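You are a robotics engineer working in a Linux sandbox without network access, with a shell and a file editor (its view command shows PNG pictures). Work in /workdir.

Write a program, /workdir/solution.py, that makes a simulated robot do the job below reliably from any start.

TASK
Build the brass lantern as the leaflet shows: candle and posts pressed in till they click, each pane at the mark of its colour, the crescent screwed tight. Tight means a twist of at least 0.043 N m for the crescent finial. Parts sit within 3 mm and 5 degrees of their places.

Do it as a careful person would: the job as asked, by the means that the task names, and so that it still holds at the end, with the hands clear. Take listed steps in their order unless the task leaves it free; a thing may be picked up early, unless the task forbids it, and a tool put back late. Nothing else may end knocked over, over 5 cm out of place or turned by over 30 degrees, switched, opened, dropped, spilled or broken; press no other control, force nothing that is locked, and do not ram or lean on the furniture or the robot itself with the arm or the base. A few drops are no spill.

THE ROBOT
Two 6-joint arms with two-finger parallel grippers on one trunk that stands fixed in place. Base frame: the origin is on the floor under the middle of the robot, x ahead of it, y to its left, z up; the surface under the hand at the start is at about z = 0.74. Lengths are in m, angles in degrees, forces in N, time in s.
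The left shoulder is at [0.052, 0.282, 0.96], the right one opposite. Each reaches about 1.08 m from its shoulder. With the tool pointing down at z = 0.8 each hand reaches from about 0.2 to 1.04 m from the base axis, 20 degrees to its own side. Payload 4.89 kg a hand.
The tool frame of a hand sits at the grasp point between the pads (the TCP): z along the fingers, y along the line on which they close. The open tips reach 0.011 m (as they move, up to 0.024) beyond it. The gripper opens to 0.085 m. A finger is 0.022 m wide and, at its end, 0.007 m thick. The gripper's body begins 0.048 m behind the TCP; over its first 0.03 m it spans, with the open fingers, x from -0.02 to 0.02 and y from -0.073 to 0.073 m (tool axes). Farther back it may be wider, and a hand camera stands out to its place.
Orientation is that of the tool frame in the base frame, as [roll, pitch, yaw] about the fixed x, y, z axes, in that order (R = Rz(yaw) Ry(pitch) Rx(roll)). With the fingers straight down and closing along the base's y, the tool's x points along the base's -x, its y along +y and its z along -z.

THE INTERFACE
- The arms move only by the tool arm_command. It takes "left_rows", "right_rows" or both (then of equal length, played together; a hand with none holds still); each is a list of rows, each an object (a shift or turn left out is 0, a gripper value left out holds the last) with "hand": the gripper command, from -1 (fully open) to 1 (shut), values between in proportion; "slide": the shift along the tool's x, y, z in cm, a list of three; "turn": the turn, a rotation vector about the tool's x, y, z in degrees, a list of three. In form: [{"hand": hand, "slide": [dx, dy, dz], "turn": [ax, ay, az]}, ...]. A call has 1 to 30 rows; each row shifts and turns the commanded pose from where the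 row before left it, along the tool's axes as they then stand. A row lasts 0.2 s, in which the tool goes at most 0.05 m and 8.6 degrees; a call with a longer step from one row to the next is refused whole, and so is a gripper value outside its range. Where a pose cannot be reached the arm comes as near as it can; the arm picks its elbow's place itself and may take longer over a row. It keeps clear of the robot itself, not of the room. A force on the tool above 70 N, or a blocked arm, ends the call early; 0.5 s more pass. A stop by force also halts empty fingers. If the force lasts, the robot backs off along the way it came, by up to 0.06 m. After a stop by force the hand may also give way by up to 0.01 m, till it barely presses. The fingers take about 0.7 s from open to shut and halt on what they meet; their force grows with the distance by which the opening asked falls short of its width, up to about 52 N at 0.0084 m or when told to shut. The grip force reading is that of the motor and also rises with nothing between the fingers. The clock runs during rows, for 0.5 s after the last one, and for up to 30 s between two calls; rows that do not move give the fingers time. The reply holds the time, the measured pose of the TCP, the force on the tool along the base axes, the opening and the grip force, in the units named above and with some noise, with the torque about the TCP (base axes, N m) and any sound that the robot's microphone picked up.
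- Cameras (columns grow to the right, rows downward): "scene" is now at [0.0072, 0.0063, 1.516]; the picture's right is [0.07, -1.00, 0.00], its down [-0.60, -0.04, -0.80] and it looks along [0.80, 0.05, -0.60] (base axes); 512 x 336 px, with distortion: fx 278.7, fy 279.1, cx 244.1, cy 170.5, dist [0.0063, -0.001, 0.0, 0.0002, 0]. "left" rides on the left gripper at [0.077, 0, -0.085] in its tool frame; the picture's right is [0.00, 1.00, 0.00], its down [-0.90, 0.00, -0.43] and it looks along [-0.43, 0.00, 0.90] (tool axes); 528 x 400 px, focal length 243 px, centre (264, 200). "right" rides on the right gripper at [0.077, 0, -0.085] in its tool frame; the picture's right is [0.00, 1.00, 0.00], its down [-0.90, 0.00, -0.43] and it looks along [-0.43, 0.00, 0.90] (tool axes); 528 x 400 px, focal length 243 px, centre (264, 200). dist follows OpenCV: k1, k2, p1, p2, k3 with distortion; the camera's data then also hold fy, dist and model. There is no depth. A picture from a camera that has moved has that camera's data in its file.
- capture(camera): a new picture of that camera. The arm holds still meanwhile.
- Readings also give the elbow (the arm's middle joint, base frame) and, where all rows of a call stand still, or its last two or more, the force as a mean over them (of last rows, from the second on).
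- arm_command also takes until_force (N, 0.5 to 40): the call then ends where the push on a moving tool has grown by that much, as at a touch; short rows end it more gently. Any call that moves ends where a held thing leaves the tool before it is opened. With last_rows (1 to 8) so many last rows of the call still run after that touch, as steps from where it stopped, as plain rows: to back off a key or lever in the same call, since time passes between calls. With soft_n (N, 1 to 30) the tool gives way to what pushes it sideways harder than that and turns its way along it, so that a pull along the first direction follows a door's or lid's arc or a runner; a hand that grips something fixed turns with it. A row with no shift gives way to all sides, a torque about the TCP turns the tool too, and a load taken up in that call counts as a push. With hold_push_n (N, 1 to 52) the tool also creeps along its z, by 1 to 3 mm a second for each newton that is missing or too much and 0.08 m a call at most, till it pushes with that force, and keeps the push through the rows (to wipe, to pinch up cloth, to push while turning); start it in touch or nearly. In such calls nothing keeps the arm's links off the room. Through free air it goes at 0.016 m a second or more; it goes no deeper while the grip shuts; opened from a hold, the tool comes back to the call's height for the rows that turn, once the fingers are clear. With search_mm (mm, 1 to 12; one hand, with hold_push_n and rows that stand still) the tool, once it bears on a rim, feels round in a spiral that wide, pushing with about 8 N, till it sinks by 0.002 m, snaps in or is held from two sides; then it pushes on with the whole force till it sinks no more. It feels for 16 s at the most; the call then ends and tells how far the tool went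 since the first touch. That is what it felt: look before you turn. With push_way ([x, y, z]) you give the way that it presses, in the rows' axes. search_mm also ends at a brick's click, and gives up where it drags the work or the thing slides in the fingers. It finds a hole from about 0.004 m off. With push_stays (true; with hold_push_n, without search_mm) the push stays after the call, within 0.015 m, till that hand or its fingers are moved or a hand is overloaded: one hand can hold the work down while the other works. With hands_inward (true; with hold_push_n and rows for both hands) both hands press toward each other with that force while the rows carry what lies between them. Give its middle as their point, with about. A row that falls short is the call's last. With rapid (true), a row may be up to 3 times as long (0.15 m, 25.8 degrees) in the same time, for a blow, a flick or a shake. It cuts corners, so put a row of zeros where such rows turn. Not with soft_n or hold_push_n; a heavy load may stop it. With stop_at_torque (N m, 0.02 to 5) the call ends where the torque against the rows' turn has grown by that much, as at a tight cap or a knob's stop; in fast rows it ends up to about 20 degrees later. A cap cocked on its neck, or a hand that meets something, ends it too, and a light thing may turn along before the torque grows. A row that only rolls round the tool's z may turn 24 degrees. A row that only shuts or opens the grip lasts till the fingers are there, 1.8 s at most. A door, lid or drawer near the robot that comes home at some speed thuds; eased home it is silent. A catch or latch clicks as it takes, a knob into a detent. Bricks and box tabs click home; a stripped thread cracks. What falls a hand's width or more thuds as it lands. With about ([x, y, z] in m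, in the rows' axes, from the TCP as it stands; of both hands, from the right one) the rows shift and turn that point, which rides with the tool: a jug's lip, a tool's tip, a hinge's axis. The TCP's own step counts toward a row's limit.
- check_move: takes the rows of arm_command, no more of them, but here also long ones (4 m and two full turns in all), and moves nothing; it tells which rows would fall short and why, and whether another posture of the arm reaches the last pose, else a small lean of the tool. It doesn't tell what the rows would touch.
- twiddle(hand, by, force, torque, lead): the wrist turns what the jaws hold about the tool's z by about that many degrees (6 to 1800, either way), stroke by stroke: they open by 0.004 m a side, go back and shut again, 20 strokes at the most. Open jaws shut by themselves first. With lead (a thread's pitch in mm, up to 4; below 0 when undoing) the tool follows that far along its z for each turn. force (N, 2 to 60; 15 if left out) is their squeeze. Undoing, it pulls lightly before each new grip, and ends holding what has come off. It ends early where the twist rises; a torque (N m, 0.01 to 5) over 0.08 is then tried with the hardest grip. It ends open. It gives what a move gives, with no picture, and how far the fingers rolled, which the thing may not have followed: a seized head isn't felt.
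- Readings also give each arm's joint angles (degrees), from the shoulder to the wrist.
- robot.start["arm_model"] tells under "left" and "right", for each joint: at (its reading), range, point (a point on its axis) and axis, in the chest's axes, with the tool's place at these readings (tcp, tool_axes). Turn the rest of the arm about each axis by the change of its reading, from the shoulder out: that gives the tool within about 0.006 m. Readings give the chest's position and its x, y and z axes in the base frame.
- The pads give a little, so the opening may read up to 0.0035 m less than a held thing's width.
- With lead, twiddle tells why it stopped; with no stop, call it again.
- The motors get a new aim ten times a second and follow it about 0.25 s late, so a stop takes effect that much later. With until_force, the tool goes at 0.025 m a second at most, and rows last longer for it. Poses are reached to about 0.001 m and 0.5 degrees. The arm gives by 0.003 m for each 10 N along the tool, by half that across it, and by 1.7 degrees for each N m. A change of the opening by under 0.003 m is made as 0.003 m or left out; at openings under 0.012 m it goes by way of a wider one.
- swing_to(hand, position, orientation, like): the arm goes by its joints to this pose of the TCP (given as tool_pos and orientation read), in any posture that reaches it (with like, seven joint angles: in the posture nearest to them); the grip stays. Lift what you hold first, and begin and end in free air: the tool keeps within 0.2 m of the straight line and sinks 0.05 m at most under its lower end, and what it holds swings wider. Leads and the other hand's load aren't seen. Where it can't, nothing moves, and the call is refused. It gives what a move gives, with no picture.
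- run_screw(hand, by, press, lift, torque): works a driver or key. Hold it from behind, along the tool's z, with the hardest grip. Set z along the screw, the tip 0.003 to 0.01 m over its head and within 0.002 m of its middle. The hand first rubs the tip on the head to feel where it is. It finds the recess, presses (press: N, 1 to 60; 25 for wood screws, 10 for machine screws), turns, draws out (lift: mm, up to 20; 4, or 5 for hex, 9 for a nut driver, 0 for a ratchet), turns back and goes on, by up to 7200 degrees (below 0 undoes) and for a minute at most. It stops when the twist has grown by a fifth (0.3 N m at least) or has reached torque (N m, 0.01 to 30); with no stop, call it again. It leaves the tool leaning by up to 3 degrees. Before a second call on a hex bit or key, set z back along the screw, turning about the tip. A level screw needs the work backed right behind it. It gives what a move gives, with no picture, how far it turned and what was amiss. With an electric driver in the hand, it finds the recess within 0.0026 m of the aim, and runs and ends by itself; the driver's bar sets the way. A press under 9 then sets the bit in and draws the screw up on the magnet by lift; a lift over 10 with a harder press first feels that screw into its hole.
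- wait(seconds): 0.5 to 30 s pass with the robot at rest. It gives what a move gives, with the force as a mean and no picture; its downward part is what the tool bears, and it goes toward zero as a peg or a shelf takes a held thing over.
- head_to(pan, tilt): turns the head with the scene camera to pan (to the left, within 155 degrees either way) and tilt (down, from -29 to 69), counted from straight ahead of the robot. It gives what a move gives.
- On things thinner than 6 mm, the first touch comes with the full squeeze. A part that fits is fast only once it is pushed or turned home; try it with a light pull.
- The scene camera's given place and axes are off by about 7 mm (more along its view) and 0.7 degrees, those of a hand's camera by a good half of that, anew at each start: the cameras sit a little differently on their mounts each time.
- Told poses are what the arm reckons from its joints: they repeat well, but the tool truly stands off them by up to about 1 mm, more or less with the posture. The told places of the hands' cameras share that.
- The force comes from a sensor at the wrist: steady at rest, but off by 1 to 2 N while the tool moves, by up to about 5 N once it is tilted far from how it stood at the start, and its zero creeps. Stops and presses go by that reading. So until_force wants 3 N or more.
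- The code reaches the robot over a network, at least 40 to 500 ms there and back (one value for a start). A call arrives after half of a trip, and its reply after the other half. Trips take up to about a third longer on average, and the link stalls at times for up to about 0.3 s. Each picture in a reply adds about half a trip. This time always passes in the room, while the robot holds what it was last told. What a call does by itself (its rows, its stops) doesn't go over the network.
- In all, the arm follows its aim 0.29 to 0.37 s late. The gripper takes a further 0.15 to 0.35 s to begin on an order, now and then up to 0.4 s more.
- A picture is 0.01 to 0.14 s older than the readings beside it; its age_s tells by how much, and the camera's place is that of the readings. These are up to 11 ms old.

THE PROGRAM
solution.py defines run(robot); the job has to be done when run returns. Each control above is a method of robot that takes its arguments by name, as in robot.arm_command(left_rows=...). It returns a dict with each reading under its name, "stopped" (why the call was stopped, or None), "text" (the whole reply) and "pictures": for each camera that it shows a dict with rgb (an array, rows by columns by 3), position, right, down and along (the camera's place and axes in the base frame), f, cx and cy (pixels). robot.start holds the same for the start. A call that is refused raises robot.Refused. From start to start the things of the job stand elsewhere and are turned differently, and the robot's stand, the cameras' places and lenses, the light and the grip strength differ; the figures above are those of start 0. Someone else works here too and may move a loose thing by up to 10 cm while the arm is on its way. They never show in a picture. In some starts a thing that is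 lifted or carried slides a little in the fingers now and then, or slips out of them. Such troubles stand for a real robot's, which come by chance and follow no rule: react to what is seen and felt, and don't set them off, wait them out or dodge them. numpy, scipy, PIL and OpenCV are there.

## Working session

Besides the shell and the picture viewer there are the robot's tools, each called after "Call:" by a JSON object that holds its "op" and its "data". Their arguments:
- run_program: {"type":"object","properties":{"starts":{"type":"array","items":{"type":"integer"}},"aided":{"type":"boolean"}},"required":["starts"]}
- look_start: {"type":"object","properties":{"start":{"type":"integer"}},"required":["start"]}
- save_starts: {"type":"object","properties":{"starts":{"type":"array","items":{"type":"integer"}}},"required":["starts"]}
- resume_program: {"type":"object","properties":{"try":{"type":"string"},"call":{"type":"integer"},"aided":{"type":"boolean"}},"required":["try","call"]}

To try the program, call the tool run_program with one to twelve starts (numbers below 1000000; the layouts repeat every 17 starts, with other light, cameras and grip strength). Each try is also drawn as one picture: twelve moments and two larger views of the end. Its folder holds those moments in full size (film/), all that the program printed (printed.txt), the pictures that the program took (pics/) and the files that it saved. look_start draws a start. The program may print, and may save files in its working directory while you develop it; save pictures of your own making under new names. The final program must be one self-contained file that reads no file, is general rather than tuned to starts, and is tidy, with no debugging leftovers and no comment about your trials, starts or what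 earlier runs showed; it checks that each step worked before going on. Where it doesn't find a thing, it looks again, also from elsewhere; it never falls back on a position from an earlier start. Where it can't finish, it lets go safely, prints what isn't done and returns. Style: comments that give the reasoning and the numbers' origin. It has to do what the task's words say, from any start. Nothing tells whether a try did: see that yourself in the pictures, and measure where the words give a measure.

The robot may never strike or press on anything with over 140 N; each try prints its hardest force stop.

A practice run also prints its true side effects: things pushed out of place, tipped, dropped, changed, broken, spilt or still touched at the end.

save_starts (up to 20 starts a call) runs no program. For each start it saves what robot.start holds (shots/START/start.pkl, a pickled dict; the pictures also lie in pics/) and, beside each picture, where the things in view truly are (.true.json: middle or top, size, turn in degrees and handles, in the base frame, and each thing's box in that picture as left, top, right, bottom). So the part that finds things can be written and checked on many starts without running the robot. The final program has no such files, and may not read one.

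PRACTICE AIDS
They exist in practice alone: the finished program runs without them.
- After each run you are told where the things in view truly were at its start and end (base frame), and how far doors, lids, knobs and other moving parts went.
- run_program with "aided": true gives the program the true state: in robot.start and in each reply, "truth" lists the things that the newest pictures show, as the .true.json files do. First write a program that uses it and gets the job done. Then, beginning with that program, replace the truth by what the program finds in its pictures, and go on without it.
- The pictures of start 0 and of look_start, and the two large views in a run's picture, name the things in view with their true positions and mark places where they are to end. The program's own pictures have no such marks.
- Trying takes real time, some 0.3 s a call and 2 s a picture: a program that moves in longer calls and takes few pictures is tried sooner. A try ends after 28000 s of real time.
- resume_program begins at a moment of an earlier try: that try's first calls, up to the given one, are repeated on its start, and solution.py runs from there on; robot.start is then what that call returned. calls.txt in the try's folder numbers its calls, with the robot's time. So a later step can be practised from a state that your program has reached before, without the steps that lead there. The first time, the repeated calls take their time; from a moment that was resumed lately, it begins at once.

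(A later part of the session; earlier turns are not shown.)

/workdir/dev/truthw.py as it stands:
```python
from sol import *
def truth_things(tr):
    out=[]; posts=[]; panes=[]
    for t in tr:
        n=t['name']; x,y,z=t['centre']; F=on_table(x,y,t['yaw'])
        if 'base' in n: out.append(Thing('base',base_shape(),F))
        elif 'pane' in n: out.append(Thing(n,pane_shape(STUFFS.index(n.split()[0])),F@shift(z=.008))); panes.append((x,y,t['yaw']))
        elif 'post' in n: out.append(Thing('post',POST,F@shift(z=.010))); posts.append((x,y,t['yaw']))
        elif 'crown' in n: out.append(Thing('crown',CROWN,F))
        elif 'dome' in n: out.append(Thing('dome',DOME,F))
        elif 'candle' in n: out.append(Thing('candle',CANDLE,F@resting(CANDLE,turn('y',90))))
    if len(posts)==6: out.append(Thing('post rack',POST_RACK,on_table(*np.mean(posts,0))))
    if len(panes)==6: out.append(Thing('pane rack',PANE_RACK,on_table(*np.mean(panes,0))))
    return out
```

```bash
cd /workdir; cat src/e_finder.py src/f_hands.py
```

```text
# ---------------------------------------------------------------------------------------------
# Finding the things
# ---------------------------------------------------------------------------------------------

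# (x, y, heading, tilt, distance) of views that show the right half of the table from several sides.
TOUR = [(0.68, -0.2, 20, -10, 0.42), (0.85, -0.25, -50, 5, 0.42), (0.98, -0.3, 0, 10, 0.38),
        (0.82, -0.25, 10, 0, 0.42), (0.85, -0.15, 55, 15, 0.4), (0.82, -0.1, 100, 0, 0.42)]
SECOND_TOUR = [(0.62, -0.05, 80, -15, 0.42), (0.65, -0.38, 0, -15, 0.42), (0.9, -0.45, -20, 5, 0.38),
               (1.0, -0.3, 35, 15, 0.36), (1.0, -0.05, 20, 15, 0.34), (0.85, -0.1, -30, -5, 0.36)]
SUPPORTED = 0.45  # a solid in its place has 0.6 and more of its outline on edges; a misplaced one far less


class Finder:
    def __init__(self, cell):
        self.cell = cell
        self.base = Thing("base")
        post_rack, pane_rack = Thing("post rack"), Thing("pane rack")
        self.posts = [Thing("post", hole, post_rack) for hole in POST_HOLES]
        self.panes = [Thing("pane", groove, pane_rack) for groove in PANE_GROOVES]
        self.loose = {name: Thing(name) for name in ("crown", "dome", "candle", "finial")}
        cell.things = [self.base, post_rack, pane_rack, *self.loose.values(), *self.posts, *self.panes]
        for thing in cell.things:
            thing.doubted = not thing.on
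        self.marks = self.room = None

    def views_from(self, arm, stations):
        """Pictures from those stations (point, heading, tilt, distance) to which there is a way."""
        views, space = [], Space(self.cell, arm)
        for point, heading, tilt, distance in stations:
            tool = viewpoint(point, heading * arm.side, tilt, distance)
            if not arm.load and space.gap_at([tool], FULL_OPENING) > TIGHT:
                with suppress(NoWay):
                    self.cell.travel(arm, tool, FULL_OPENING)
                    views.append(self.cell.look(arm))
        return views

    def tour(self, stations):
        views = []
        for arm in self.cell.arms:
            if not arm.other.load:
                self.cell.park(arm.other)
            views += self.views_from(arm, [((x, y * arm.side, TABLE), *rest) for x, y, *rest in stations])
        return views

    def known(self):
        return [thing for thing in self.cell.things if not thing.doubted and not (thing.on and thing.on.doubted)]

    def settle(self, thing, views, spread, span=6):
        """Fits a thing, with all that stands in it, to the nearest views, and tells how well it suits them."""
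        views = sorted(views, key=lambda view: -view.shows(*view.project(thing.middle[None])).sum()
                       + np.linalg.norm(view.camera[:3, 3] - thing.middle))[:7]
        group = self.cell.group(thing)
        guess = Guess(group, spread)
        fit([guess], views, list(dict.fromkeys(self.known() + group)), span, view_spread=[1] * len(views))
        return guess.support * (guess.points > 40)

    def search(self, thing, views, table_map):
        """Looks for a thing all over the table, in each way that it can rest."""
        group, trials = self.cell.group(thing), [(0, 0, thing.frame)]
        local = [inverse(thing.frame) @ member.frame for member in group]

        def put(frame):
            for member, within in zip(group, local):
                member.frame = frame @ within

        for rest in thing.kind.rests:
            period = thing.period if lean_of(rest) < 1 else 360
            layout = [(member.shape, rest @ within) for member, within in zip(group, local)]
            peaks = table_map.search(layout, period, [other for other in self.known() if not self.cell.holder(other)])
            # The map tells the turn of a small hexagon badly, so the fit starts from several.
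            for (score, spot), yaw in product(peaks, (0, 20, 40) if period == 60 else (0,)):
                if score > max(0.1, 0.75 * peaks[0][0]):
                    put(spot @ turn("z", yaw) @ rest)
                    support = self.settle(thing, views, (6, 6, 0, 0, 0, 8))
                    trials.append((score * support ** 2, support, thing.frame))
        _, support, frame = max(trials, key=lambda trial: trial[0])
        thing.doubted = support < SUPPORTED
        put(trials[0][2] if thing.doubted else frame)

    def survey(self):
        """Finds all things, and reads the colours of the marks and panes."""
        cell = self.cell
        views = [cell.view(arm, cell.robot.start) for arm in cell.arms]
        for stations in (TOUR, SECOND_TOUR):
            views += self.tour(stations)
            # Big things first: they show how the cameras sit, which sharpens the map for the small ones.
            for names in (("base",), ("post rack", "pane rack", "crown", "dome"), ("candle", "finial")):
                table_map = TableMap(views)
                for thing in cell.things:
                    if thing.name in names and thing.doubted:
                        self.search(thing, views, table_map)
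                guesses = [Guess(cell.group(thing), (4, 4, 0, 0, 0, 3)) for thing in self.known() if not thing.on]
                if guesses:
                    fit(guesses, views, self.known(), 6, mount_spread=(3, 0.4))
            if len(self.known()) == len(cell.things) and self.read_colours(views):
                self.room = table_map
                cell.floor, cell.backdrop = TABLE, table_map.backdrop(cell.things)
                # The table reaches well beyond the parts, and the side wall stands beyond the table.
                cell.half_width = max(cell.half_width, 0.22 - min(thing.middle[1] for thing in cell.things))
                return
        missing = [thing.name for thing in cell.things if thing.doubted]
        raise Trouble(f"not found: {', '.join(missing)}" if missing else "the panes' colours don't match the marks")

    def read_colours(self, views):
        def colour(frame, ys, zs):
            points = carry(frame, [(0, y * MM, z * MM) for y, z in product(ys, zs)])
            like = np.vstack([view.likeness_at(points, self.cell.things) for view in views])
            return RED + int(like[:, RED:BLUE + 1].sum(0).argmax())

        marks = [colour(self.base.frame @ turn("z", 30 + 60 * side) @ shift(59.7 * MM), range(-12, 13, 4), [27.8])
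                 for side in range(6)]
        colours = [colour(pane.frame @ turn("z", 90), (-10, 0, 10), range(35, 90, 10)) for pane in self.panes]
        if sorted(marks) != sorted(colours):
            return False
        self.marks, self.base.shape, self.base.period = marks, base_shape(tuple(marks)), 360
        for pane, stuff in zip(self.panes, colours):
            pane.colour, pane.shape = stuff, pane_shape(stuff)
        return True

    def calibrate(self):
        """Measures how each camera sits on its hand. Near and far views from several sides tell a shift from a turn."""
        for arm in self.cell.arms:
            stations = [(-50, -12, 0.2), (0, -5, 0.33), (30, 20, 0.2), (110, -12, 0.2), (70, 0, 0.28)]
            views = self.views_from(arm, [(self.base.middle, *station) for station in stations])
            if len(views) > 2 and not self.base.doubted:
                fit([Guess([self.base], (4, 4, 0, 0, 0, 3))], views, self.known(), 8, (3, 0.4), [0.3] * len(views))

    def clear_doubts(self):
        """Looks for what may have moved or fallen: where it was, round there, and then all over the table."""
        cell = self.cell
        doubted = [thing for thing in cell.things if thing.doubted]
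        if not doubted:
            return
        for arm in cell.arms:
            if padded(arm.balls())[:, 2].min() < ABOVE_ALL + 0.03 and not arm.load:
                cell.park(arm)
        cell.floor, views = ABOVE_ALL, []
        try:
            for stations in (None, TOUR, SECOND_TOUR):
                if stations:
                    views += self.tour(stations)
                for arm in () if stations else cell.arms:
                    point = (*doubted[0].middle[:2], TABLE)
                    views += self.views_from(arm, [(point, -35, 0, 0.36), (point, 15, 15, 0.36), (point, 75, 0, 0.36)])
                table_map = TableMap(views)
                for thing in cell.things:
                    if thing.doubted and views:
                        thing.doubted = self.settle(thing, views, (3, 3, 0, 0, 0, 3)) < SUPPORTED + 0.1
                    if thing.doubted and views:
                        thing.on = None
                        self.search(thing, views, table_map)
                if not any(thing.doubted for thing in cell.things):
                    return
        finally:
            cell.floor = TABLE
        raise Trouble("not found: " + ", ".join(thing.name for thing in cell.things if thing.doubted))

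    def clear_spots(self, thing, wanted):
        """Places on the table for a thing, best first: away from the others and the edge, near the wanted one."""
        others = [other for other in self.cell.things if other not in self.cell.group(thing)]
        room, xs, ys = self.room, *np.meshgrid(TableMap.XS, TableMap.YS, indexing="ij")
        to_any = room.distance_to(others)
        to_tall = room.distance_to([other for other in others if other.middle[2] > TABLE + 0.03])
        cost = (2 * np.maximum(0.14 - to_any, 0) + np.maximum(0.19 - to_tall, 0) + np.maximum(0.21 - room.distance_to_edge(), 0)
                + 0.25 * np.hypot(xs - wanted[0], ys - wanted[1]))
        cost[(to_any < thing.shape.radius + 0.012) | (room.distance_to_edge() < 0.11)] = np.inf
        xs, ys, cost = (layer[::7, ::7].ravel() for layer in (xs, ys, cost))
        return [(xs[k], ys[k]) for k in np.argsort(cost) if np.isfinite(cost[k])]


# ---------------------------------------------------------------------------------------------
# Gripping, handing over and setting down
# ---------------------------------------------------------------------------------------------

BACKED = shift(z=-0.055)  # from a grasp to where the fingers are clear of the part
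CLEAR = 2.5 * MM  # the least gap on the last, guarded stretch; things are known to about 1 mm
TOUCH = 4  # N; the force reading wanders by up to 2 N while the tool moves


class Grasp:
    """The tool's pose in a part's frame. It is worked out in a frame with z up: the pads close on a point,
    and the fingertips reach past it until their lowest corner is down to a level."""

    def __init__(self, axes, point, level, width, room, upright=np.eye(4)):
        self.width, self.opening = width * MM, (width + 2 * room) * MM
        corner = 11 * MM * abs(axes[2, 0]) + (self.opening / 2 + 7 * MM) * abs(axes[2, 1])
        self.overlap = min((point[2] - level - corner) / -axes[2, 2], 18 * MM)
        self.tool = inverse(upright) @ pose(point, axes[:3, :3]) @ shift(z=self.overlap - tip_reach(self.width))
        self.cost = (180 - lean_of(axes)) / 100 + abs(axes[2, 1])  # the straighter from above, the better


@lru_cache(None)
def top_grasps(kind):
    """The grasps with which a part can be put in."""
    point, level, width, room, steepest = kind.top_grip
    spins = range(0, 360, 60) if point[1] else range(0, 180, 180 if width < 6 else ROUND)
    tilts = np.linspace(-steepest, steepest, 2 * -(-steepest // 12) + 1)
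    return [Grasp(turn("z", spin + flip) @ turn("y", tilt) @ DOWN, carry(turn("z", spin), point) * MM, level * MM, width, room)
            for spin, flip, tilt in product(spins, (0, 180), tilts)]


def side_grasps(thing):
    """Grasps across a part that lies."""
    if not thing.kind.side_grip or lean_of(thing.frame) < 45:
        return []
    along, width = thing.kind.side_grip
    heading = np.degrees(np.arctan2(thing.frame[1, 2], thing.frame[0, 2]))
    rolls = (0, -8, 8, -15, 15) if thing.period == ROUND else (0,)
    grasps = [Grasp(turn("z", heading + flip) @ turn("x", roll) @ turn("y", tilt) @ DOWN, carry(thing.frame, [0, 0, along * MM]),
                    TABLE + MM, width, 5.5, thing.frame)
              for flip, roll, tilt in product((0, 180), rolls, (0, -14, 14, -28, 28))]
    return [grasp for grasp in grasps if grasp.overlap > MM]


def share(given, opening, grasp):
    """Whether a second hand can come to a grasp while the first holds the part."""
    first = padded(hand_balls(given, opening))
    return all(gap_between(first, padded(hand_balls(grasp.tool @ shift(z=-back), grasp.opening)), 0.01) > CLEAR
               for back in (0, 0.02))


class Hands:
    def __init__(self, cell, finder):
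        self.cell, self.finder = cell, finder

    def picks(self, thing, grasps):
        """The (arm, grasp) pairs that can take a thing where it is, best first."""
        def cost(option):
            arm, tool = option[0], thing.frame @ option[1].tool
            return option[1].cost + 0.2 * arm.effort(tool) + 0.6 * np.linalg.norm(tool[:3, 3] - shoulder(arm.side))

        spaces = {arm: Space(self.cell, arm, spared=[thing]) for arm in self.cell.arms if not arm.load}
        for arm, grasp in sorted(product(spaces, grasps), key=cost):
            tool, spaces[arm].floor = thing.frame @ grasp.tool, TABLE - CLEAR
            if lean_of(tool) > 130 and spaces[arm].gap_at(
                    [tool, tool @ shift(z=-0.025), tool @ BACKED, shift(z=0.03) @ tool], grasp.opening) > CLEAR:
                yield arm, grasp

    def close_on(self, arm, thing, grasp):
        """Feels its way to a grasp and grips; backs off again unless the jaws then have the thing's width."""
        cell, goal = self.cell, thing.frame @ grasp.tool
        cell.glide(arm, goal @ shift(z=-0.045))
        cell.glide(arm, goal @ shift(z=-0.006), 0.005, until_force=TOUCH) or cell.glide(arm, goal, 0.002, until_force=TOUCH)
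        if apart(arm.tool, goal)[0] < 3 * MM:
            cell.jaws(arm, 0)
            if -3.5 * MM < arm.opening - grasp.width < 2 * MM and arm.opening > 2 * MM:  # the pads give
                return True
            cell.jaws(arm, grasp.opening)
        cell.glide(arm, arm.tool @ BACKED, 0.005)
        return False

    def pick(self, arm, thing, grasp, lift=0.03):
        cell, root = self.cell, thing.on or thing
        cell.travel(arm, thing.frame @ grasp.tool @ BACKED, grasp.opening)
        view, guess = cell.look(arm), Guess(cell.group(root), (3, 3, 0, 0, 0, 2))
        fit([guess], [view], cell.things, 9, view_spread=[0.1])
        if root.doubted or (guess.points > 25 and guess.support < SUPPORTED - 0.1):
            guess.undo()
            root.doubted = True
            raise Trouble(f"the {root.name} isn't where it was")
        if not self.close_on(arm, thing, grasp):
            thing.doubted = root.doubted = True
            raise Trouble(f"the grip missed the {thing.name}")
        arm.hold(thing)
        cell.glide(arm, shift(z=lift) @ arm.tool, 0.006)

    def let_go(self, arm, opening):
        arm.load = None
        self.cell.jaws(arm, opening)
        self.cell.glide(arm, arm.tool @ BACKED)

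    def measure(self, arm, reference, rough, lantern=None):
        """Finds how the load sits in the hand from both cameras, in the frame that the reference arm reckons with.
        The pads centre it and keep it square to themselves, but it may have slid and swung between them."""
        cell, thing = self.cell, arm.load
        views, pivot, expected = [cell.look(reference), cell.look(reference.other)], arm.tool @ shift(z=0.012), thing.frame
        if lantern and lantern.doubted:
            raise Trouble("the base has been moved")
        starts = [(0, 0, 0)] + [(0, 0, swing) for swing in (-8, 8, -18, 18, -30, 30)] + [(-8, 0, 0), (8, 0, 0), (0, 10, 0)]
        best = None
        for x, z, swing in starts if rough else starts[:1]:
            thing.frame = pivot @ shift(x * MM, 0, z * MM) @ turn("y", swing) @ inverse(pivot) @ expected
            guesses = [Guess([thing], (4, 1, 4, 3, 6, 6) if rough else (0.7, 0.7, 0.7, 0.4, 0.4, 1), pivot)]
            guesses += [Guess(cell.group(lantern), (2, 2, 0, 0, 0, 1))] if lantern else []
            fit(guesses, views, cell.things, 8 if rough else 4, view_spread=[0.1, 1.2])
            if not best or guesses[0].support > best[0] + 0.05:
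                best = guesses[0].support, guesses[0].points, thing.frame
            if best[0] > 0.65:
                break
        support, points, thing.frame = best
        if points > 25 and support < SUPPORTED - 0.1:
            thing.frame = expected
            return False
        arm.hold(thing)
        return True

    def meeting(self, giver, thing, given, grasp):
        """A pose of the part at which the hands can meet in a V: low, and over a clear part of the table."""
        taker, one, other = giver.other, given[:3, 2], grasp.tool[:3, 2]
        up, across = -(one + other) / np.linalg.norm(one + other), (one - other) / np.linalg.norm(one - other)
        vee = inverse(pose(thing.shape.middle, np.c_[np.cross(across, up), across, up]))
        spaces = [Space(self.cell, arm, spared=[thing]) for arm in (giver, taker)]
        spots = self.finder.clear_spots(thing, (0.72, 0))[:90:3]
        options = product(enumerate(spots), (0.1, 0.14, 0.19, 0.25), (0, -35, 35), (0, -20, 20))
        for (_, (x, y)), height, yaw, lean in sorted(options, key=lambda o: o[0][0] / 150 + o[1] + (abs(o[2]) + abs(o[3])) / 1000):
            frame = shift(x, y, TABLE + height) @ turn("z", yaw) @ turn("y", lean) @ turn("z", 90 - 90 * giver.side) @ vee
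            tools = [[tool, tool @ BACKED] for tool in (frame @ given, frame @ grasp.tool)]
            if (all(arm.reaches(tool) for arm, pair in zip((giver, taker), tools) for tool in pair)
                    and all(space.gap_at(pair, 0.06) > 0.02 for space, pair in zip(spaces, tools))):
                return frame
        return None

    def hand_over(self, giver, grasp, frame):
        cell, taker, thing = self.cell, giver.other, giver.load
        cell.travel(giver, frame @ inverse(giver.in_hand))
        cell.travel(taker, thing.frame @ grasp.tool @ BACKED, grasp.opening)
        if not self.measure(giver, taker, rough=True) or not share(inverse(giver.in_hand), giver.opening, grasp):
            raise Trouble(f"the {thing.name} has shifted in the {giver.name} hand")
        if not self.close_on(taker, thing, grasp):
            raise Trouble(f"the {taker.name} hand missed the {thing.name}")
        taker.hold(thing)
        self.let_go(giver, giver.opening + 0.016)

    def set_down(self, arm, spots, opening):
        """Sets the load on the first of the spots that is in reach, the way up that it is now."""
        cell, thing = self.cell, arm.load
        space, weight = Space(cell, arm), 12 if thing.name == "base" else 0
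        height = carry(thing.frame, thing.shape.corners)[:, 2].min() - TABLE
        for x, y in spots:
            goal = shift(x - thing.middle[0], y - thing.middle[1], 0.012 - height) @ arm.tool
            if space.gap_at([goal], opening, arm.cargo()) > TIGHT and arm.reaches(goal @ BACKED):
                # Low and straight if that is clear, so that a slip does no harm.
                if Space(cell, arm, beside=arm.other.balls()).gap_at(line(arm.tool, goal, 0.01), arm.opening, arm.cargo()) > TIGHT - 2 * MM:
                    cell.glide(arm, goal, 0.02)
                else:
                    cell.travel(arm, goal)
                cell.glide(arm, shift(z=-0.016 - weight * GIVE_ALONG) @ goal, 0.0015, until_force=TOUCH + weight / 2)
                self.let_go(arm, opening)
                thing.frame = shift(z=TABLE - carry(thing.frame, thing.shape.corners)[:, 2].min()) @ thing.frame
                return
        raise Trouble(f"there is no place to set the {thing.name} down")
```

```bash
cd /workdir; cat src/g_job.py; cat dev/rec.py dev/fake.py dev/build.py
```

```text
# ---------------------------------------------------------------------------------------------
# The job
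# ---------------------------------------------------------------------------------------------

# Where the parts' feet end up in the base's frame, felt by the hands on the finished lantern.
CANDLE_SEAT, CROWN_SEAT, DOME_SEAT, FINIAL_SEAT = (shift(z=mm * MM) for mm in (12.5, 108, 113.8, 187.8))
POST_SEATS = [turn("z", 60 * corner) @ shift(SOCKET_RADIUS, 0, 14.5 * MM) for corner in range(6)]
PANE_SEATS = [turn("z", 30 + 60 * side) @ shift(SLOT_RADIUS, 0, 12 * MM) @ turn("z", 90) for side in range(6)]
THREAD = 6.5 * MM  # the finial's way down the stud, about six turns
WORK_PLACE = (0.69, 0)  # both hands reach it from straight above, even at the finial's height
TRIES = 8


class Job:
    def __init__(self, robot):
        self.cell = Cell(robot)
        self.finder = Finder(self.cell)
        self.hands = Hands(self.cell, self.finder)
        self.base = self.finder.base
        self.to_do = ["base", "candle", "posts", "panes", "crown", "dome", "crescent"]

    def persist(self, step, *args):
        """Repeats a step until it works; each try begins from what the last one left."""
        for tries_left in range(TRIES - 1, -1, -1):
            try:
                self.finder.clear_doubts()
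                return step(*args)
            except Trouble as trouble:
                if not tries_left:
                    raise
                print(f"Trying again: {trouble}.")

    def build(self):
        finder, loose = self.finder, self.finder.loose
        finder.survey()
        self.persist(self.place_base)
        self.persist(finder.calibrate)
        self.done("base")
        self.persist(self.install, loose["candle"], CANDLE_SEAT)
        self.done("candle")
        # The rack's near row first and the base's far side first, so that the hand passes over little.
        seats = sorted(POST_SEATS, key=lambda seat: (self.base.frame @ seat)[1, 3])
        for post, seat in zip(sorted(finder.posts, key=lambda post: post.middle[0]), seats):
            self.persist(self.install, post, seat)
        self.done("posts")
        free = sorted(range(6), key=lambda side: -(self.base.frame @ PANE_SEATS[side])[1, 3])
        for pane in sorted(finder.panes, key=lambda pane: pane.middle[0]):
            side = next(side for side in free if finder.marks[side] == pane.colour)
            free.remove(side)
            self.persist(self.install, pane, PANE_SEATS[side])
        self.done("panes")
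        for name, step, seat in (("crown", "crown", CROWN_SEAT), ("dome", "dome", DOME_SEAT), ("finial", "crescent", FINIAL_SEAT)):
            self.persist(self.install, loose[name], seat)
            self.done(step)

    def done(self, step):
        self.to_do.remove(step)
        print(f"Done: {step}.")

    def place_base(self):
        """Sets the base where there is room round it and both hands reach it."""
        spots = [(x, y) for x, y in self.finder.clear_spots(self.base, WORK_PLACE) if x < 0.81 and abs(y) < 0.16]
        if not self.cell.holder(self.base) and any(np.hypot(*(self.base.middle[:2] - spot)) < 0.02 for spot in spots[:6]):
            return
        self.move(self.base, top_grasps(self.base.kind), spots)

    def move(self, thing, grasps, spots):
        if not self.cell.holder(thing):
            arm, grasp = next(self.hands.picks(thing, grasps), (None, None))
            if not arm:
                raise Trouble(f"no hand can grip the {thing.name}")
            self.hands.pick(arm, thing, grasp, lift=0.016)
        arm = self.cell.holder(thing)
        self.hands.set_down(arm, spots, arm.opening + 0.011)

    def approach(self, arm, thing, in_hand, seat):
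        """The seat, turned as suits the arm, and the way from it to where the part is shown to the cameras.
        None if the hand has no room there."""
        kind, space = thing.kind, Space(self.cell, arm, spared=[thing])
        width, room = kind.top_grip[2] * MM, kind.top_grip[3] * MM

        def tool_for(turned):
            return self.base.frame @ turned @ inverse(in_hand)

        def cost(turned):
            roll = arm.side * joints_for(arm.side, tool_for(turned))[5]
            return abs(roll + 140) if kind.name == "finial" else arm.effort(tool_for(turned)) + abs(roll) / 400

        for turned in sorted((seat @ turn("z", angle) for angle in range(0, 360, kind.period)), key=cost):
            tool = tool_for(turned)
            if lean_of(tool) > 135 and space.gap_at([tool, tool @ shift(z=-0.02), tool @ BACKED], width + 2 * room) > CLEAR:
                outward = self.base.frame[:3, :2] @ seat[:2, 3] if seat[:2, 3].any() else -tool[:3, 0] * [1, 1, 0]
                for aside, above in ((kind.aside, 0.02), (0.6 * kind.aside, 0.03), (0, 0.04)):
                    away = shift(*(aside * outward / np.linalg.norm(outward) + (kind.depth + above) * UP))
                    if space.gap_at([away @ tool], width, carry(in_hand, thing.shape.coarse_skin)) > (TIGHT if aside else 0):
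                        return turned, away
        return None

    def handing(self, giver, thing, given, opening, seat):
        """A grasp for the other hand and a pose for handing over, or None."""
        grasps = [grasp for grasp in top_grasps(thing.kind) if grasp.cost < 0.05 and share(given, opening, grasp)]
        # Best with the taker's jaws square to the giver's.
        for grasp in sorted(grasps, key=lambda grasp: round(abs(grasp.tool[:3, 1] @ given[:3, 1]), 1))[:4]:
            if self.approach(giver.other, thing, inverse(grasp.tool), seat):
                frame = self.hands.meeting(giver, thing, given, grasp)
                if frame is not None:
                    return grasp, frame
        return None

    def take(self, thing, seat):
        """Gets a part into a hand that can put it in: directly, by way of the other hand, or from a better place."""
        hands = self.hands
        for arm, grasp in hands.picks(thing, top_grasps(thing.kind)):
            if self.approach(arm, thing, inverse(grasp.tool), seat):
                return hands.pick(arm, thing, grasp)
        for arm, grasp in hands.picks(thing, side_grasps(thing)):
            if self.handing(arm, thing, grasp.tool, grasp.width, seat):
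                return hands.pick(arm, thing, grasp)
        self.move(thing, top_grasps(thing.kind) + side_grasps(thing), self.finder.clear_spots(thing, WORK_PLACE))
        thing.doubted = True
        raise Trouble(f"the {thing.name} had to be moved to where it can be gripped well")

    def install(self, thing, seat):
        cell = self.cell
        if not cell.holder(thing):
            self.take(thing, seat)
        arm = cell.holder(thing)
        if not self.approach(arm, thing, arm.in_hand, seat):
            handing = self.handing(arm, thing, inverse(arm.in_hand), arm.opening, seat)
            if not handing:
                raise Trouble(f"the {thing.name} can't be put in as it is held")
            self.hands.hand_over(arm, *handing)
            arm = arm.other
        self.insert(arm, thing, seat)

    def watch(self, arm, tools):
        """Brings the other hand's camera to where it adds most to the arm's own, clear of the arm's coming poses.
        The load will be measured at the first two of them."""
        cell, watcher, thing = self.cell, arm.other, arm.load
        swept = np.vstack([arm.balls(tool, arm.opening + 0.02) for tool in tools])
        space = Space(cell, watcher, spared=[thing], beside=swept)
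        point = np.mean([(tool @ arm.in_hand)[:3, 3] for tool in tools[:2]], 0) + 0.03 * UP
        stations = [watcher.tool] + [viewpoint(point, heading * watcher.side, tilt, distance) for heading, tilt, distance
                                     in product((0, 30, 60, 90, 115), (20, 35), (0.23, 0.29))]
        stations = [station for station in stations if space.gap_at([station], FULL_OPENING) > 0.015]
        costs = np.array([0.25 * watcher.effort(station) for station in stations])
        for tool in tools[:2]:
            thing.frame = tool @ arm.in_hand
            own = evidence(Sight(arm.eye, tool, arm.balls(tool)), thing, cell.things)
            for k, station in enumerate(stations):
                sight = Sight(watcher.eye, station, np.vstack([arm.balls(tool), watcher.balls(station, FULL_OPENING)]))
                costs[k] += 0.5 * vagueness(own + evidence(sight, thing, cell.things), thing)
        thing.frame = arm.tool @ arm.in_hand
        for k in np.argsort(costs):
            if k == 0 and stations[0] is watcher.tool or cell.go(watcher, stations[k]):
                if watcher.opening < FULL_OPENING - 3 * MM:
                    cell.jaws(watcher, FULL_OPENING)
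                return
        cell.park(watcher)

    def insert(self, arm, thing, seat):
        cell, hands, kind = self.cell, self.hands, thing.kind
        approach = self.approach(arm, thing, arm.in_hand, seat)
        if not approach:
            raise Trouble(f"the {thing.name} can't be put in as it is held")
        (seat, away), poised = approach, shift(z=kind.depth + 0.006)

        def tool_at(offset):
            return offset @ self.base.frame @ seat @ inverse(arm.in_hand)

        cell.travel(arm, tool_at(away))
        rolls = range(0, 360, 45) if kind.name == "finial" else (0,)
        self.watch(arm, [arm.tool, tool_at(poised), tool_at(np.eye(4)) @ BACKED]
                   + [tool_at(np.eye(4)) @ turn("z", roll) for roll in rolls])
        if not hands.measure(arm, arm, True, self.base):
            raise Trouble(f"the {thing.name} can't be made out in the hand")
        cell.glide(arm, tool_at(away))
        if cell.glide(arm, tool_at(poised), 0.005, until_force=TOUCH) or not hands.measure(arm, arm, False, self.base):
            cell.glide(arm, tool_at(away), 0.005)
            raise Trouble(f"the {thing.name} didn't come to stand over its place")
        cell.trim(arm, tool_at(poised), arm.in_hand[:3, 3])
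        home = self.press(arm, tool_at(shift(z=THREAD * (kind.name == "finial"))), bool(kind.press))
        if not home:
            cell.glide(arm, shift(z=kind.depth + 0.008) @ arm.tool, 0.004)
            raise Trouble(f"the {thing.name} didn't go in")
        if kind.name == "finial":
            self.screw(arm)
        hands.let_go(arm, (kind.top_grip[2] + 2 * kind.top_grip[3]) * MM)
        thing.on = self.base
        self.check(arm, thing, seat)

    def press(self, arm, seated, clicks):
        """Lowers the tool toward its seated pose, giving way sideways. Tells whether the part got home:
        with a click, or else borne from below at the right height."""
        cell = self.cell
        cell.command(arm, STILL)
        rest, cell.heard = arm.force, []
        cell.glide(arm, shift(z=-0.002) @ seated, 0.0012, until_force=TOUCH)
        cell.command(arm, STILL)
        for _ in range(24):
            push, height = arm.force - rest, arm.tool[2, 3] - seated[2, 3]
            home = any("snap" in sound for sound in cell.heard) if clicks else height < 2 * MM and push[2] > 2
            # An unclicked part stands 1.3 mm high. A click takes up to 45 N; on a rim 12 N are enough to know.
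            if home or height < -4 * MM or push[2] > (46 if clicks and height < 3 * MM else 12):
                break
            sideways = np.clip(GIVE_ACROSS * push[:2], -MM, MM) * (abs(push[:2]) > 1)
            cell.follow(arm, [shift(*sideways, -(1.8 if clicks or height > 3 * MM else 1) * MM) @ arm.tool], settle=True)
        push = arm.force - rest
        cell.follow(arm, [shift(*GIVE_ACROSS * push[:2], GIVE_ALONG * max(push[2] - 1.5, 0)) @ arm.tool], settle=True)
        return home

    def check(self, arm, thing, seat):
        """Makes sure by both cameras that the part stands in its place."""
        cell = self.cell
        views = [cell.look(arm), cell.look(arm.other)]
        lantern = Guess([other for other in cell.group(self.base) if other is not thing], (2, 2, 0, 0, 0, 1))
        thing.frame = thing.frame if thing.name == "finial" else self.base.frame @ seat
        part = Guess([thing], (1, 1, 2, 3, 3, 3), shift(*thing.frame[:3, 3]))
        fit([part, lantern], views, cell.things, 6, view_spread=[0.1, 1.2])
        off = np.linalg.norm(thing.middle - carry(self.base.frame @ seat, thing.shape.middle))
        if thing.kind.press:
            thing.frame = self.base.frame @ seat
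        return off, part.support

    def screw(self, arm):
        """Turns the finial down in strokes of the wrist, with a light push, till it is tight."""
        cell, finial = self.cell, arm.load
        stud = shift(*finial.frame[:3, 3])

        def roll():
            return arm.side * arm.joints[5]

        # The first stroke is long and goes round the nut's own axis, so that the thread takes before the hand lets go.
        turns = [stud @ turn("z", -angle) @ inverse(stud) @ arm.tool for angle in np.arange(7, 130 - roll(), 7)]
        stopped = cell.follow(arm, turns, hold_push_n=2, stop_at_torque=0.08)
        for _ in range(30):
            if stopped and self.is_tight(arm):
                return
            if roll() > 110:
                arm.load = None
                cell.jaws(arm, 0.045)
                # The jaws come back half a turn, upright over the stud, and meet the crescent's faces again.
                upright = shift(*stud[:2, 3], arm.tool[2, 3]) @ turn("z", yaw_of(arm.tool @ DOWN)) @ DOWN
                cell.command(arm, [{"turn": [0, 0, -20]}] * 9)
                cell.glide(arm, upright @ turn("z", -180))
                cell.jaws(arm, 0)
                finial.frame = arm.tool @ inverse(top_grasps(finial.kind)[0].tool)
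                arm.hold(finial)
            stopped = cell.command(arm, [{"turn": [0, 0, 10]}] * round((130 - roll()) / 10), hold_push_n=2, stop_at_torque=0.08)
        raise Trouble("the finial doesn't tighten")

    def is_tight(self, arm):
        """Inches on through the dome's play. 0.12 N m is well over the 0.043 asked and over the sensor's noise."""
        self.cell.command(arm, STILL * 2)
        slack = arm.torque[2]
        for _ in range(14):
            self.cell.command(arm, [{"turn": [0, 0, 1]}] + STILL)
            if arm.torque[2] - slack > 0.12:
                return True
        return False

    def stand_clear(self):
        """Sets down what is held and takes the hands away."""
        for arm in self.cell.arms:
            with suppress(Trouble):
                if arm.load:
                    self.hands.set_down(arm, self.finder.clear_spots(arm.load, arm.load.middle[:2]), arm.opening + 0.012)
        for arm in self.cell.arms:
            with suppress(Trouble):
                self.cell.park(arm)


def run(robot):
    job = Job(robot)
    try:
        job.build()
    except (Trouble, robot.Refused) as trouble:
        print(f"Giving up: {trouble}. Not done: {', '.join(job.to_do)}.")
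    job.stand_clear()
# ---- dev only: logging and recording
import pickle,time,traceback
np.set_printoptions(precision=1,suppress=True,linewidth=200)
STOP_AFTER=None
class Rec:
    def __init__(s,robot): s.r=robot; s.start=robot.start; s.Refused=robot.Refused; s.n=0; s.clock=0; s.truth=robot.start.get('truth',[]); s.last=robot.start
    def arm_command(s,**k):
        r=s.r.arm_command(**k); s.n+=1; s.clock=r['clock']; s.last=r
        odd={a:b for a,b in r.items() if not a.startswith(('left_','right_','chest','head','right joints','left joints','stopped')) and a not in('stops so far','text','truth','pictures','clock','taken')}
        if odd and odd!={'heard':'snap'}: log('ODD',odd)
        if r['stopped'] and 'as much as was asked' not in r['stopped']: log('STOP',r['stopped'][:200])
        return r
    def capture(s,**k):
        r=s.r.capture(**k); s.n+=1; s.truth=r.get('truth',[]); return r
R=None; PICS=[]
def log(*a): print('[%d %.0fs]'%(R.n,R.clock),*a)
def state(cell): return [(t.name,t.colour,t.frame,cell.things.index(t.on) if t.on else None,t.doubted) for t in cell.things]
_view=Cell.view
def view(self,arm,reply):
    v=_view(self,arm,reply); rgb=reply['pictures'][arm.name]['rgb']
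    PICS.append(dict(n=R.n,h=arm.name,png=cv2.imencode('.png',rgb)[1],tools={a.name:a.tool for a in self.arms},w={a.name:a.opening for a in self.arms},mount=arm.eye.mount,hue=arm.eye.cloth_hue,state=state(self),truth=R.truth,
        load={a.name:self.things.index(a.load) for a in self.arms if a.load}))
    return v
Cell.view=view
def true_off(t):
    c=[x for x in R.truth if t.name in x['name']]
    if not c: return None
    x=min(c,key=lambda x:np.linalg.norm(x['centre']-t.middle)); return ((np.array(x['centre'])-t.middle)*1e3,x['tilt'])
def mmdeg(a,b): s=step_between(a,b); return np.r_[s[:3]*1e3,np.degrees(s[3:])]
_fit=fit; LAST=[]
def fit(guesses,*a,**k):
    _fit(guesses,*a,**k); LAST.append([(g.things[0].name,g.points,round(float(g.support),2)) for g in guesses])
def wrap(cls,name,before,after):
    f=getattr(cls,name)
    def g(self,*a,**k):
        b=before(self,*a,**k); LAST.clear()
        r=f(self,*a,**k); after(self,b,r,*a,**k); return r
    setattr(cls,name,g)
no=lambda *a,**k:None
wrap(Finder,'search',no,lambda s,b,r,t,*a:log('search',t.name,'NOT FOUND' if t.doubted else t.middle*1e3,[l[0][1:] for l in LAST]))
wrap(Finder,'calibrate',no,lambda s,b,r:log('calib',LAST,[mmdeg(MOUNT,a.eye.mount) for a in s.cell.arms],'base',s.base.middle*1e3,true_off(s.base)))
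wrap(Finder,'survey',no,lambda s,b,r:log('survey',LAST[-1],[mmdeg(MOUNT,a.eye.mount) for a in s.cell.arms],s.marks))
wrap(Hands,'pick',lambda s,a,t,g,**k:t.frame,lambda s,b,r,a,t,g,**k:log('pick',t.name,a.name,'tilt %.0f'%(180-lean_of(a.tool)),'w %.1f'%(a.opening*1e3),LAST,'F',a.force))
wrap(Hands,'measure',lambda s,a,*k,**kk:(a.in_hand,s.finder.base.frame),lambda s,b,r,a,ref,rough,*k:log(' measure',r,'rough' if rough else 'fine',mmdeg(b[0],a.in_hand),'base',mmdeg(b[1],s.finder.base.frame)[[0,1,5]],[[x[1:] for x in l] for l in LAST]))
TR=[]
_follow=Cell.follow
def follow(self,arm,tools,settle=False,**o):
    r=_follow(self,arm,tools,settle,**o)
    if settle: TR.append((arm.tool,arm.force))
    return r
Cell.follow=follow
def pre(s,a,seated,c): TR.clear(); return a.force,(a.load.frame[:2,3]-(seated@a.in_hand)[:2,3])*1e3
wrap(Job,'press',pre,lambda s,b,r,a,seated,c:log(' press',r,'start',b[1],' '.join('(%.1f %.1f %.1f|%.0f %.0f %.0f)'%(*((T@a.in_hand)[:3,3]-(seated@a.in_hand)[:3,3])*1e3,*(F-b[0])) for T,F in TR)))
wrap(Job,'check',no,lambda s,b,r,a,t,seat:log(' check',t.name,r,LAST,mmdeg(s.base.frame@seat,t.frame),'truth',true_off(t)))
wrap(Job,'is_tight',no,lambda s,b,r,a:log(' tight',r,a.torque[2],a.tool[2,3]))
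_done=Job.done
def done(self,step):
    _done(self,step); log('cpu %.0f'%time.process_time())
    pickle.dump(dict(n=R.n,state=state(self.cell),marks=self.finder.marks,mounts=[a.eye.mount for a in self.cell.arms],hues=[a.eye.cloth_hue for a in self.cell.arms]),open('state_%s.pkl'%step,'wb'))
    if step==STOP_AFTER: raise SystemExit
Job.done=done
_run=run
def run(robot):
    global R; R=Rec(robot)
    try: _run(R)
    except SystemExit: pass
    except Exception: print(traceback.format_exc())
    pickle.dump(PICS,open('views.pkl','wb'))
import build,pickle,glob,json,time,sys,os; build.load()
from sol import *
import sol
from truthw import truth_things
COL=np.array([(55,90,68),(190,150,45),(190,140,95),(225,225,220),(170,35,35),(35,130,40),(40,55,180),(0,0,0)],np.float32)
LEAF=Shape(block(WHITE,(0,2),(-210,210),(0,297)))
class Obj:
    def __init__(s,name,shape,frame): s.name,s.shape,s.frame,s.on,s.snapped=name,shape,frame,None,False
def layout(i):
    f=f'layouts/{i%17}.pkl'
    L=pickle.load(open(f,'rb')); out=[]
    for n,c,F in L:
        sh=pane_shape(c) if n=='pane' else base_shape((RED,GREEN,BLUE)*2) if n=='base' else KINDS[n].shape
        out.append(Obj(n,sh,F))
    return out
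class Fake:
    class Refused(Exception): pass
    def __init__(s,i,events=None):
        s.things=layout(i); s.base=s.things[0]; s.clock=0; s.calls=0; s.pics=0; s.events=events; s.turned=0; s.worst={}
        far=max(t.frame[0,3] for t in s.things if abs(t.frame[1,3])<.3)
        s.leaf=Obj('leaf',LEAF,on_table(max(1.1,far+.09),0,0)@turn('y',20))
        d=pickle.load(open(f'../shots/{i%17}/start.pkl','rb'))
        s.T={h:pose(d[h+'_tool_pos'],DOWN[:3,:3]) for h in('left','right')}; s.w={h:.085 for h in s.T}; s.held={h:None for h in s.T}; s.pen={h:0 for h in s.T}; s.tq=0
        s.start=s.reply(None); s.start['pictures']={h:s.pic(h) for h in s.T}
    def side(s,h): return 1 if h=='right' else -1
    def tool(s,h): return shift(z=s.pen[h])@s.T[h]
    def balls(s,h): return arm_balls(s.side(h),joints_for(s.side(h),s.tool(h)),s.w[h])[1]
    def reply(s,stopped,heard=None):
        r={'stopped':stopped,'clock':s.clock}
        if heard: r['heard']=heard
        for h in s.T:
            T=s.tool(h); r[h+'_tool_pos']=T[:3,3].round(4).tolist(); r[h+'_orientation']=Rotation.from_matrix(T[:3,:3]).as_euler('xyz',degrees=True).round(1).tolist()
            r[h+'_width']=s.w[h]; r[h+'_ft_force']=[0,0,s.pen[h]/.0003]; r[h+'_ft_torque']=[0,0,s.tq]
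        return r
    def pic(s,h):
        s.pics+=1
        class E: mount=MOUNT
        v=Sight(E,s.tool(h),np.vstack([s.balls(k)*[1,1,1,.9] for k in s.T])); u,w=np.meshgrid(np.arange(528),np.arange(400)); px=np.c_[u.ravel(),w.ravel()].astype(float)
        depth,stuff,own=v.cast(s.things+[s.leaf],px); C=v.camera; rays=np.c_[(px-CENTRE)/FOCAL,np.ones(len(px))]@C[:3,:3].T
        t=(TABLE-C[2,3])/rays[:,2]; P=C[:3,3]+rays*t[:,None]; im=COL[stuff]
        im[(own<0)&~((t>0)&(P[:,0]>.48)&(P[:,0]<1.35)&(abs(P[:,1])<.7))]=200
        im[v.robot_depth.ravel()<np.minimum(depth,9)-.004]=15
        return {'rgb':im.reshape(400,528,3).astype(np.uint8)}
    def capture(s,camera): s.clock+=.3; return {'pictures':{camera:s.pic(camera)}}
    def support(s,t):
        """how far t has sunk below what bears it"""
        seats={'candle':[CANDLE_SEAT],'post':POST_SEATS,'pane':PANE_SEATS,'crown':[CROWN_SEAT],'dome':[DOME_SEAT],'finial':[shift(z=THREAD*(1-min(s.turned/2160,1)))@FINIAL_SEAT]}.get(t.name,[])
        for q in seats:
            d=t.frame[:3,3]-(s.base.frame@q)[:3,3]
            if np.hypot(*d[:2])<.002 and lean_of(t.frame)<4: return -d[2]+(.0013 if t.name in('post','candle') and not t.snapped else 0),True
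        return TABLE-carry(t.frame,t.shape.corners)[:,2].min()-.0003,False
    def arm_command(s,left_rows=None,right_rows=None,until_force=None,hold_push_n=None,stop_at_torque=None,**k):
        h='left' if left_rows else 'right'; rows=left_rows or right_rows; assert 1<=len(rows)<=30; s.calls+=1; s.clock+=.8; heard=None; f0=s.pen[h]; o='left' if h=='right' else 'right'
        for r in rows:
            s.clock+=.2; sl=np.array(r.get('slide',[0,0,0]))/100; tu=np.array(r.get('turn',[0,0,0]),float)
            assert np.linalg.norm(sl)<=.05 and np.linalg.norm(tu)<=(24 if not sl.any() and not tu[:2].any() else 8.6),(sl,tu)
            if until_force: s.clock+=max(0,np.linalg.norm(sl)/.025-.2)
            s.T[h]=nudged(s.T[h],np.r_[sl,np.radians(tu)]); q=joints_for(s.side(h),s.T[h])
            if not(np.all(q>JOINT_LOW-6) and np.all(q<JOINT_HIGH+6)): print('!! out of reach',h,q)
            if 'hand' in r:
                assert -1<=r['hand']<=1; s.clock+=1; want=(1-r['hand'])/2*.085
                if s.held[h] and want>s.w[h]:
                    t=s.held[h][0]; s.held[h]=None; s.pen[h]=0
                    if not s.held[o] and s.support(t)[0]<-.003: print('!! released in the air',t.name,s.support(t))
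                if want<s.w[h] and not s.held[h]:
                    for t in s.things:
                        L=carry(inverse(s.T[h])@t.frame,t.shape.skin); tip=tip_reach(.03); L=L[(abs(L[:,0])<.011)&(L[:,2]<tip)&(L[:,2]>tip-.037)&(abs(L[:,1])<s.w[h]/2)]
                        if len(L)>3: want=np.ptp(L[:,1]); s.held[h]=(t,shift(y=-(L[:,1].min()+L[:,1].max())/2)@inverse(s.T[h])@t.frame); break
                s.w[h]=want
            if s.held[h]:
                t,rel=s.held[h]; t.frame=s.T[h]@rel; p,seated=s.support(t)
                if t.name=='finial' and seated and p>-.002:
                    s.turned+=tu[2]; p=s.support(t)[0]; s.tq=max(0,s.turned-2165)*.1
                    if hold_push_n: s.T[h]=shift(z=p-.0003)@s.T[h]; t.frame=s.T[h]@rel; p=.0003
                    if stop_at_torque and s.turned>2160: s.turned=2160; s.tq=0; s.pen[h]=0; return s.reply('torque')
                if seated and t.name in('post','candle') and not t.snapped and p>.004: t.snapped=True; heard='snap'; p-=.0013
                s.pen[h]=max(p,0); t.frame=s.tool(h)@rel
            s.collide(h,o)
            if s.events:
                st=s.events(s,h)
                if st: return s.reply(st)
            if until_force and (s.pen[h]-f0)/.0003>until_force:
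                s.T[h]=s.tool(h); s.pen[h]=0; return s.reply('force',heard)
        return s.reply(None,heard)
    def collide(s,h,o):
        B=s.balls(h); mine=s.held[h] and s.held[h][0]
        g={'other arm':gap_between(B,s.balls(o),.02),'table':(B[:,2]-B[:,3]).min()-TABLE}
        for t in s.things+[s.leaf]:
            if t is mine: continue
            P=carry(t.frame,t.shape.coarse_skin); P=np.c_[P,np.zeros(len(P))]
            g[t.name]=gap_between(B,P,.005)
            if mine and not s.support(mine)[1] and 'rack' not in t.name:
                Q=carry(mine.frame,mine.shape.coarse_skin); g[mine.name+' v '+t.name]=gap_between(np.c_[Q,np.full(len(Q),.001)],P,.005)
        for k,v in g.items():
            if v<-.0008: print('!! %s hits %s by %.1f mm at %.0f s'%(h,k,-v*1e3,s.clock))
    def report(s):
        print('clock %.0f calls %d pics %d'%(s.clock,s.calls,s.pics),'unseated:',[t.name for t in s.things if 'rack' not in t.name and t is not s.base and not(s.support(t)[1] and abs(s.support(t)[0])<.002)],'base',s.base.frame[:2,3].round(3))
if __name__=='__main__':
    for i in sys.argv[1:]:
        print('== layout',i); t=time.time(); r=Fake(int(i)); run(r); r.report(); print('cpu %.0f'%(time.time()-t))
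import glob,os,sys
D=os.path.dirname(os.path.dirname(os.path.abspath(__file__)))
def source(): return ''.join(open(f).read() for f in sorted(glob.glob(D+'/src/*.py')))
def load():
    import types
    open(D+'/dev/sol.py','w').write(source())
    sys.path.insert(0,D+'/dev'); import sol; return sol
if __name__=='__main__':
    s=source()
    for f in sys.argv[1:]: s+='\n\n'+open(f).read()
    open(D+'/solution.py','w').write(s); compile(s,'solution.py','exec')
```

```bash
cd /workdir/dev; timeout 550 python fake.py 0 2>&1 | tail -40
```

```text
== layout 0
Trying again: the grip missed the base.
Trying again: the grip missed the base.
Trying again: the grip missed the base.
Trying again: the grip missed the base.
Trying again: the grip missed the base.
Trying again: the grip missed the base.
Trying again: the grip missed the base.
Giving up: the grip missed the base. Not done: base, candle, posts, panes, crown, dome, crescent.
clock 351 calls 135 pics 57 unseated: ['crown', 'dome', 'candle', 'finial', 'post', 'post', 'post', 'post', 'post', 'post', 'pane', 'pane', 'pane', 'pane', 'pane', 'pane'] base [ 0.864 -0.035]
cpu 31
```

```bash
cd /workdir/dev; sed -i 's/tip=tip_reach(.03);/tip=tip_reach(s.w[h]-.008)-.0005;/' fake.py; timeout 550 python fake.py 0 2>&1 | tail -40; cd ..; python dev/build.py dev/rec.py
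```

```text
== layout 0
Done: base.
Done: candle.
Done: posts.
Done: panes.
Done: crown.
Done: dome.
Done: crescent.
clock 980 calls 423 pics 141 unseated: [] base [ 0.681 -0.028]
cpu 95
```

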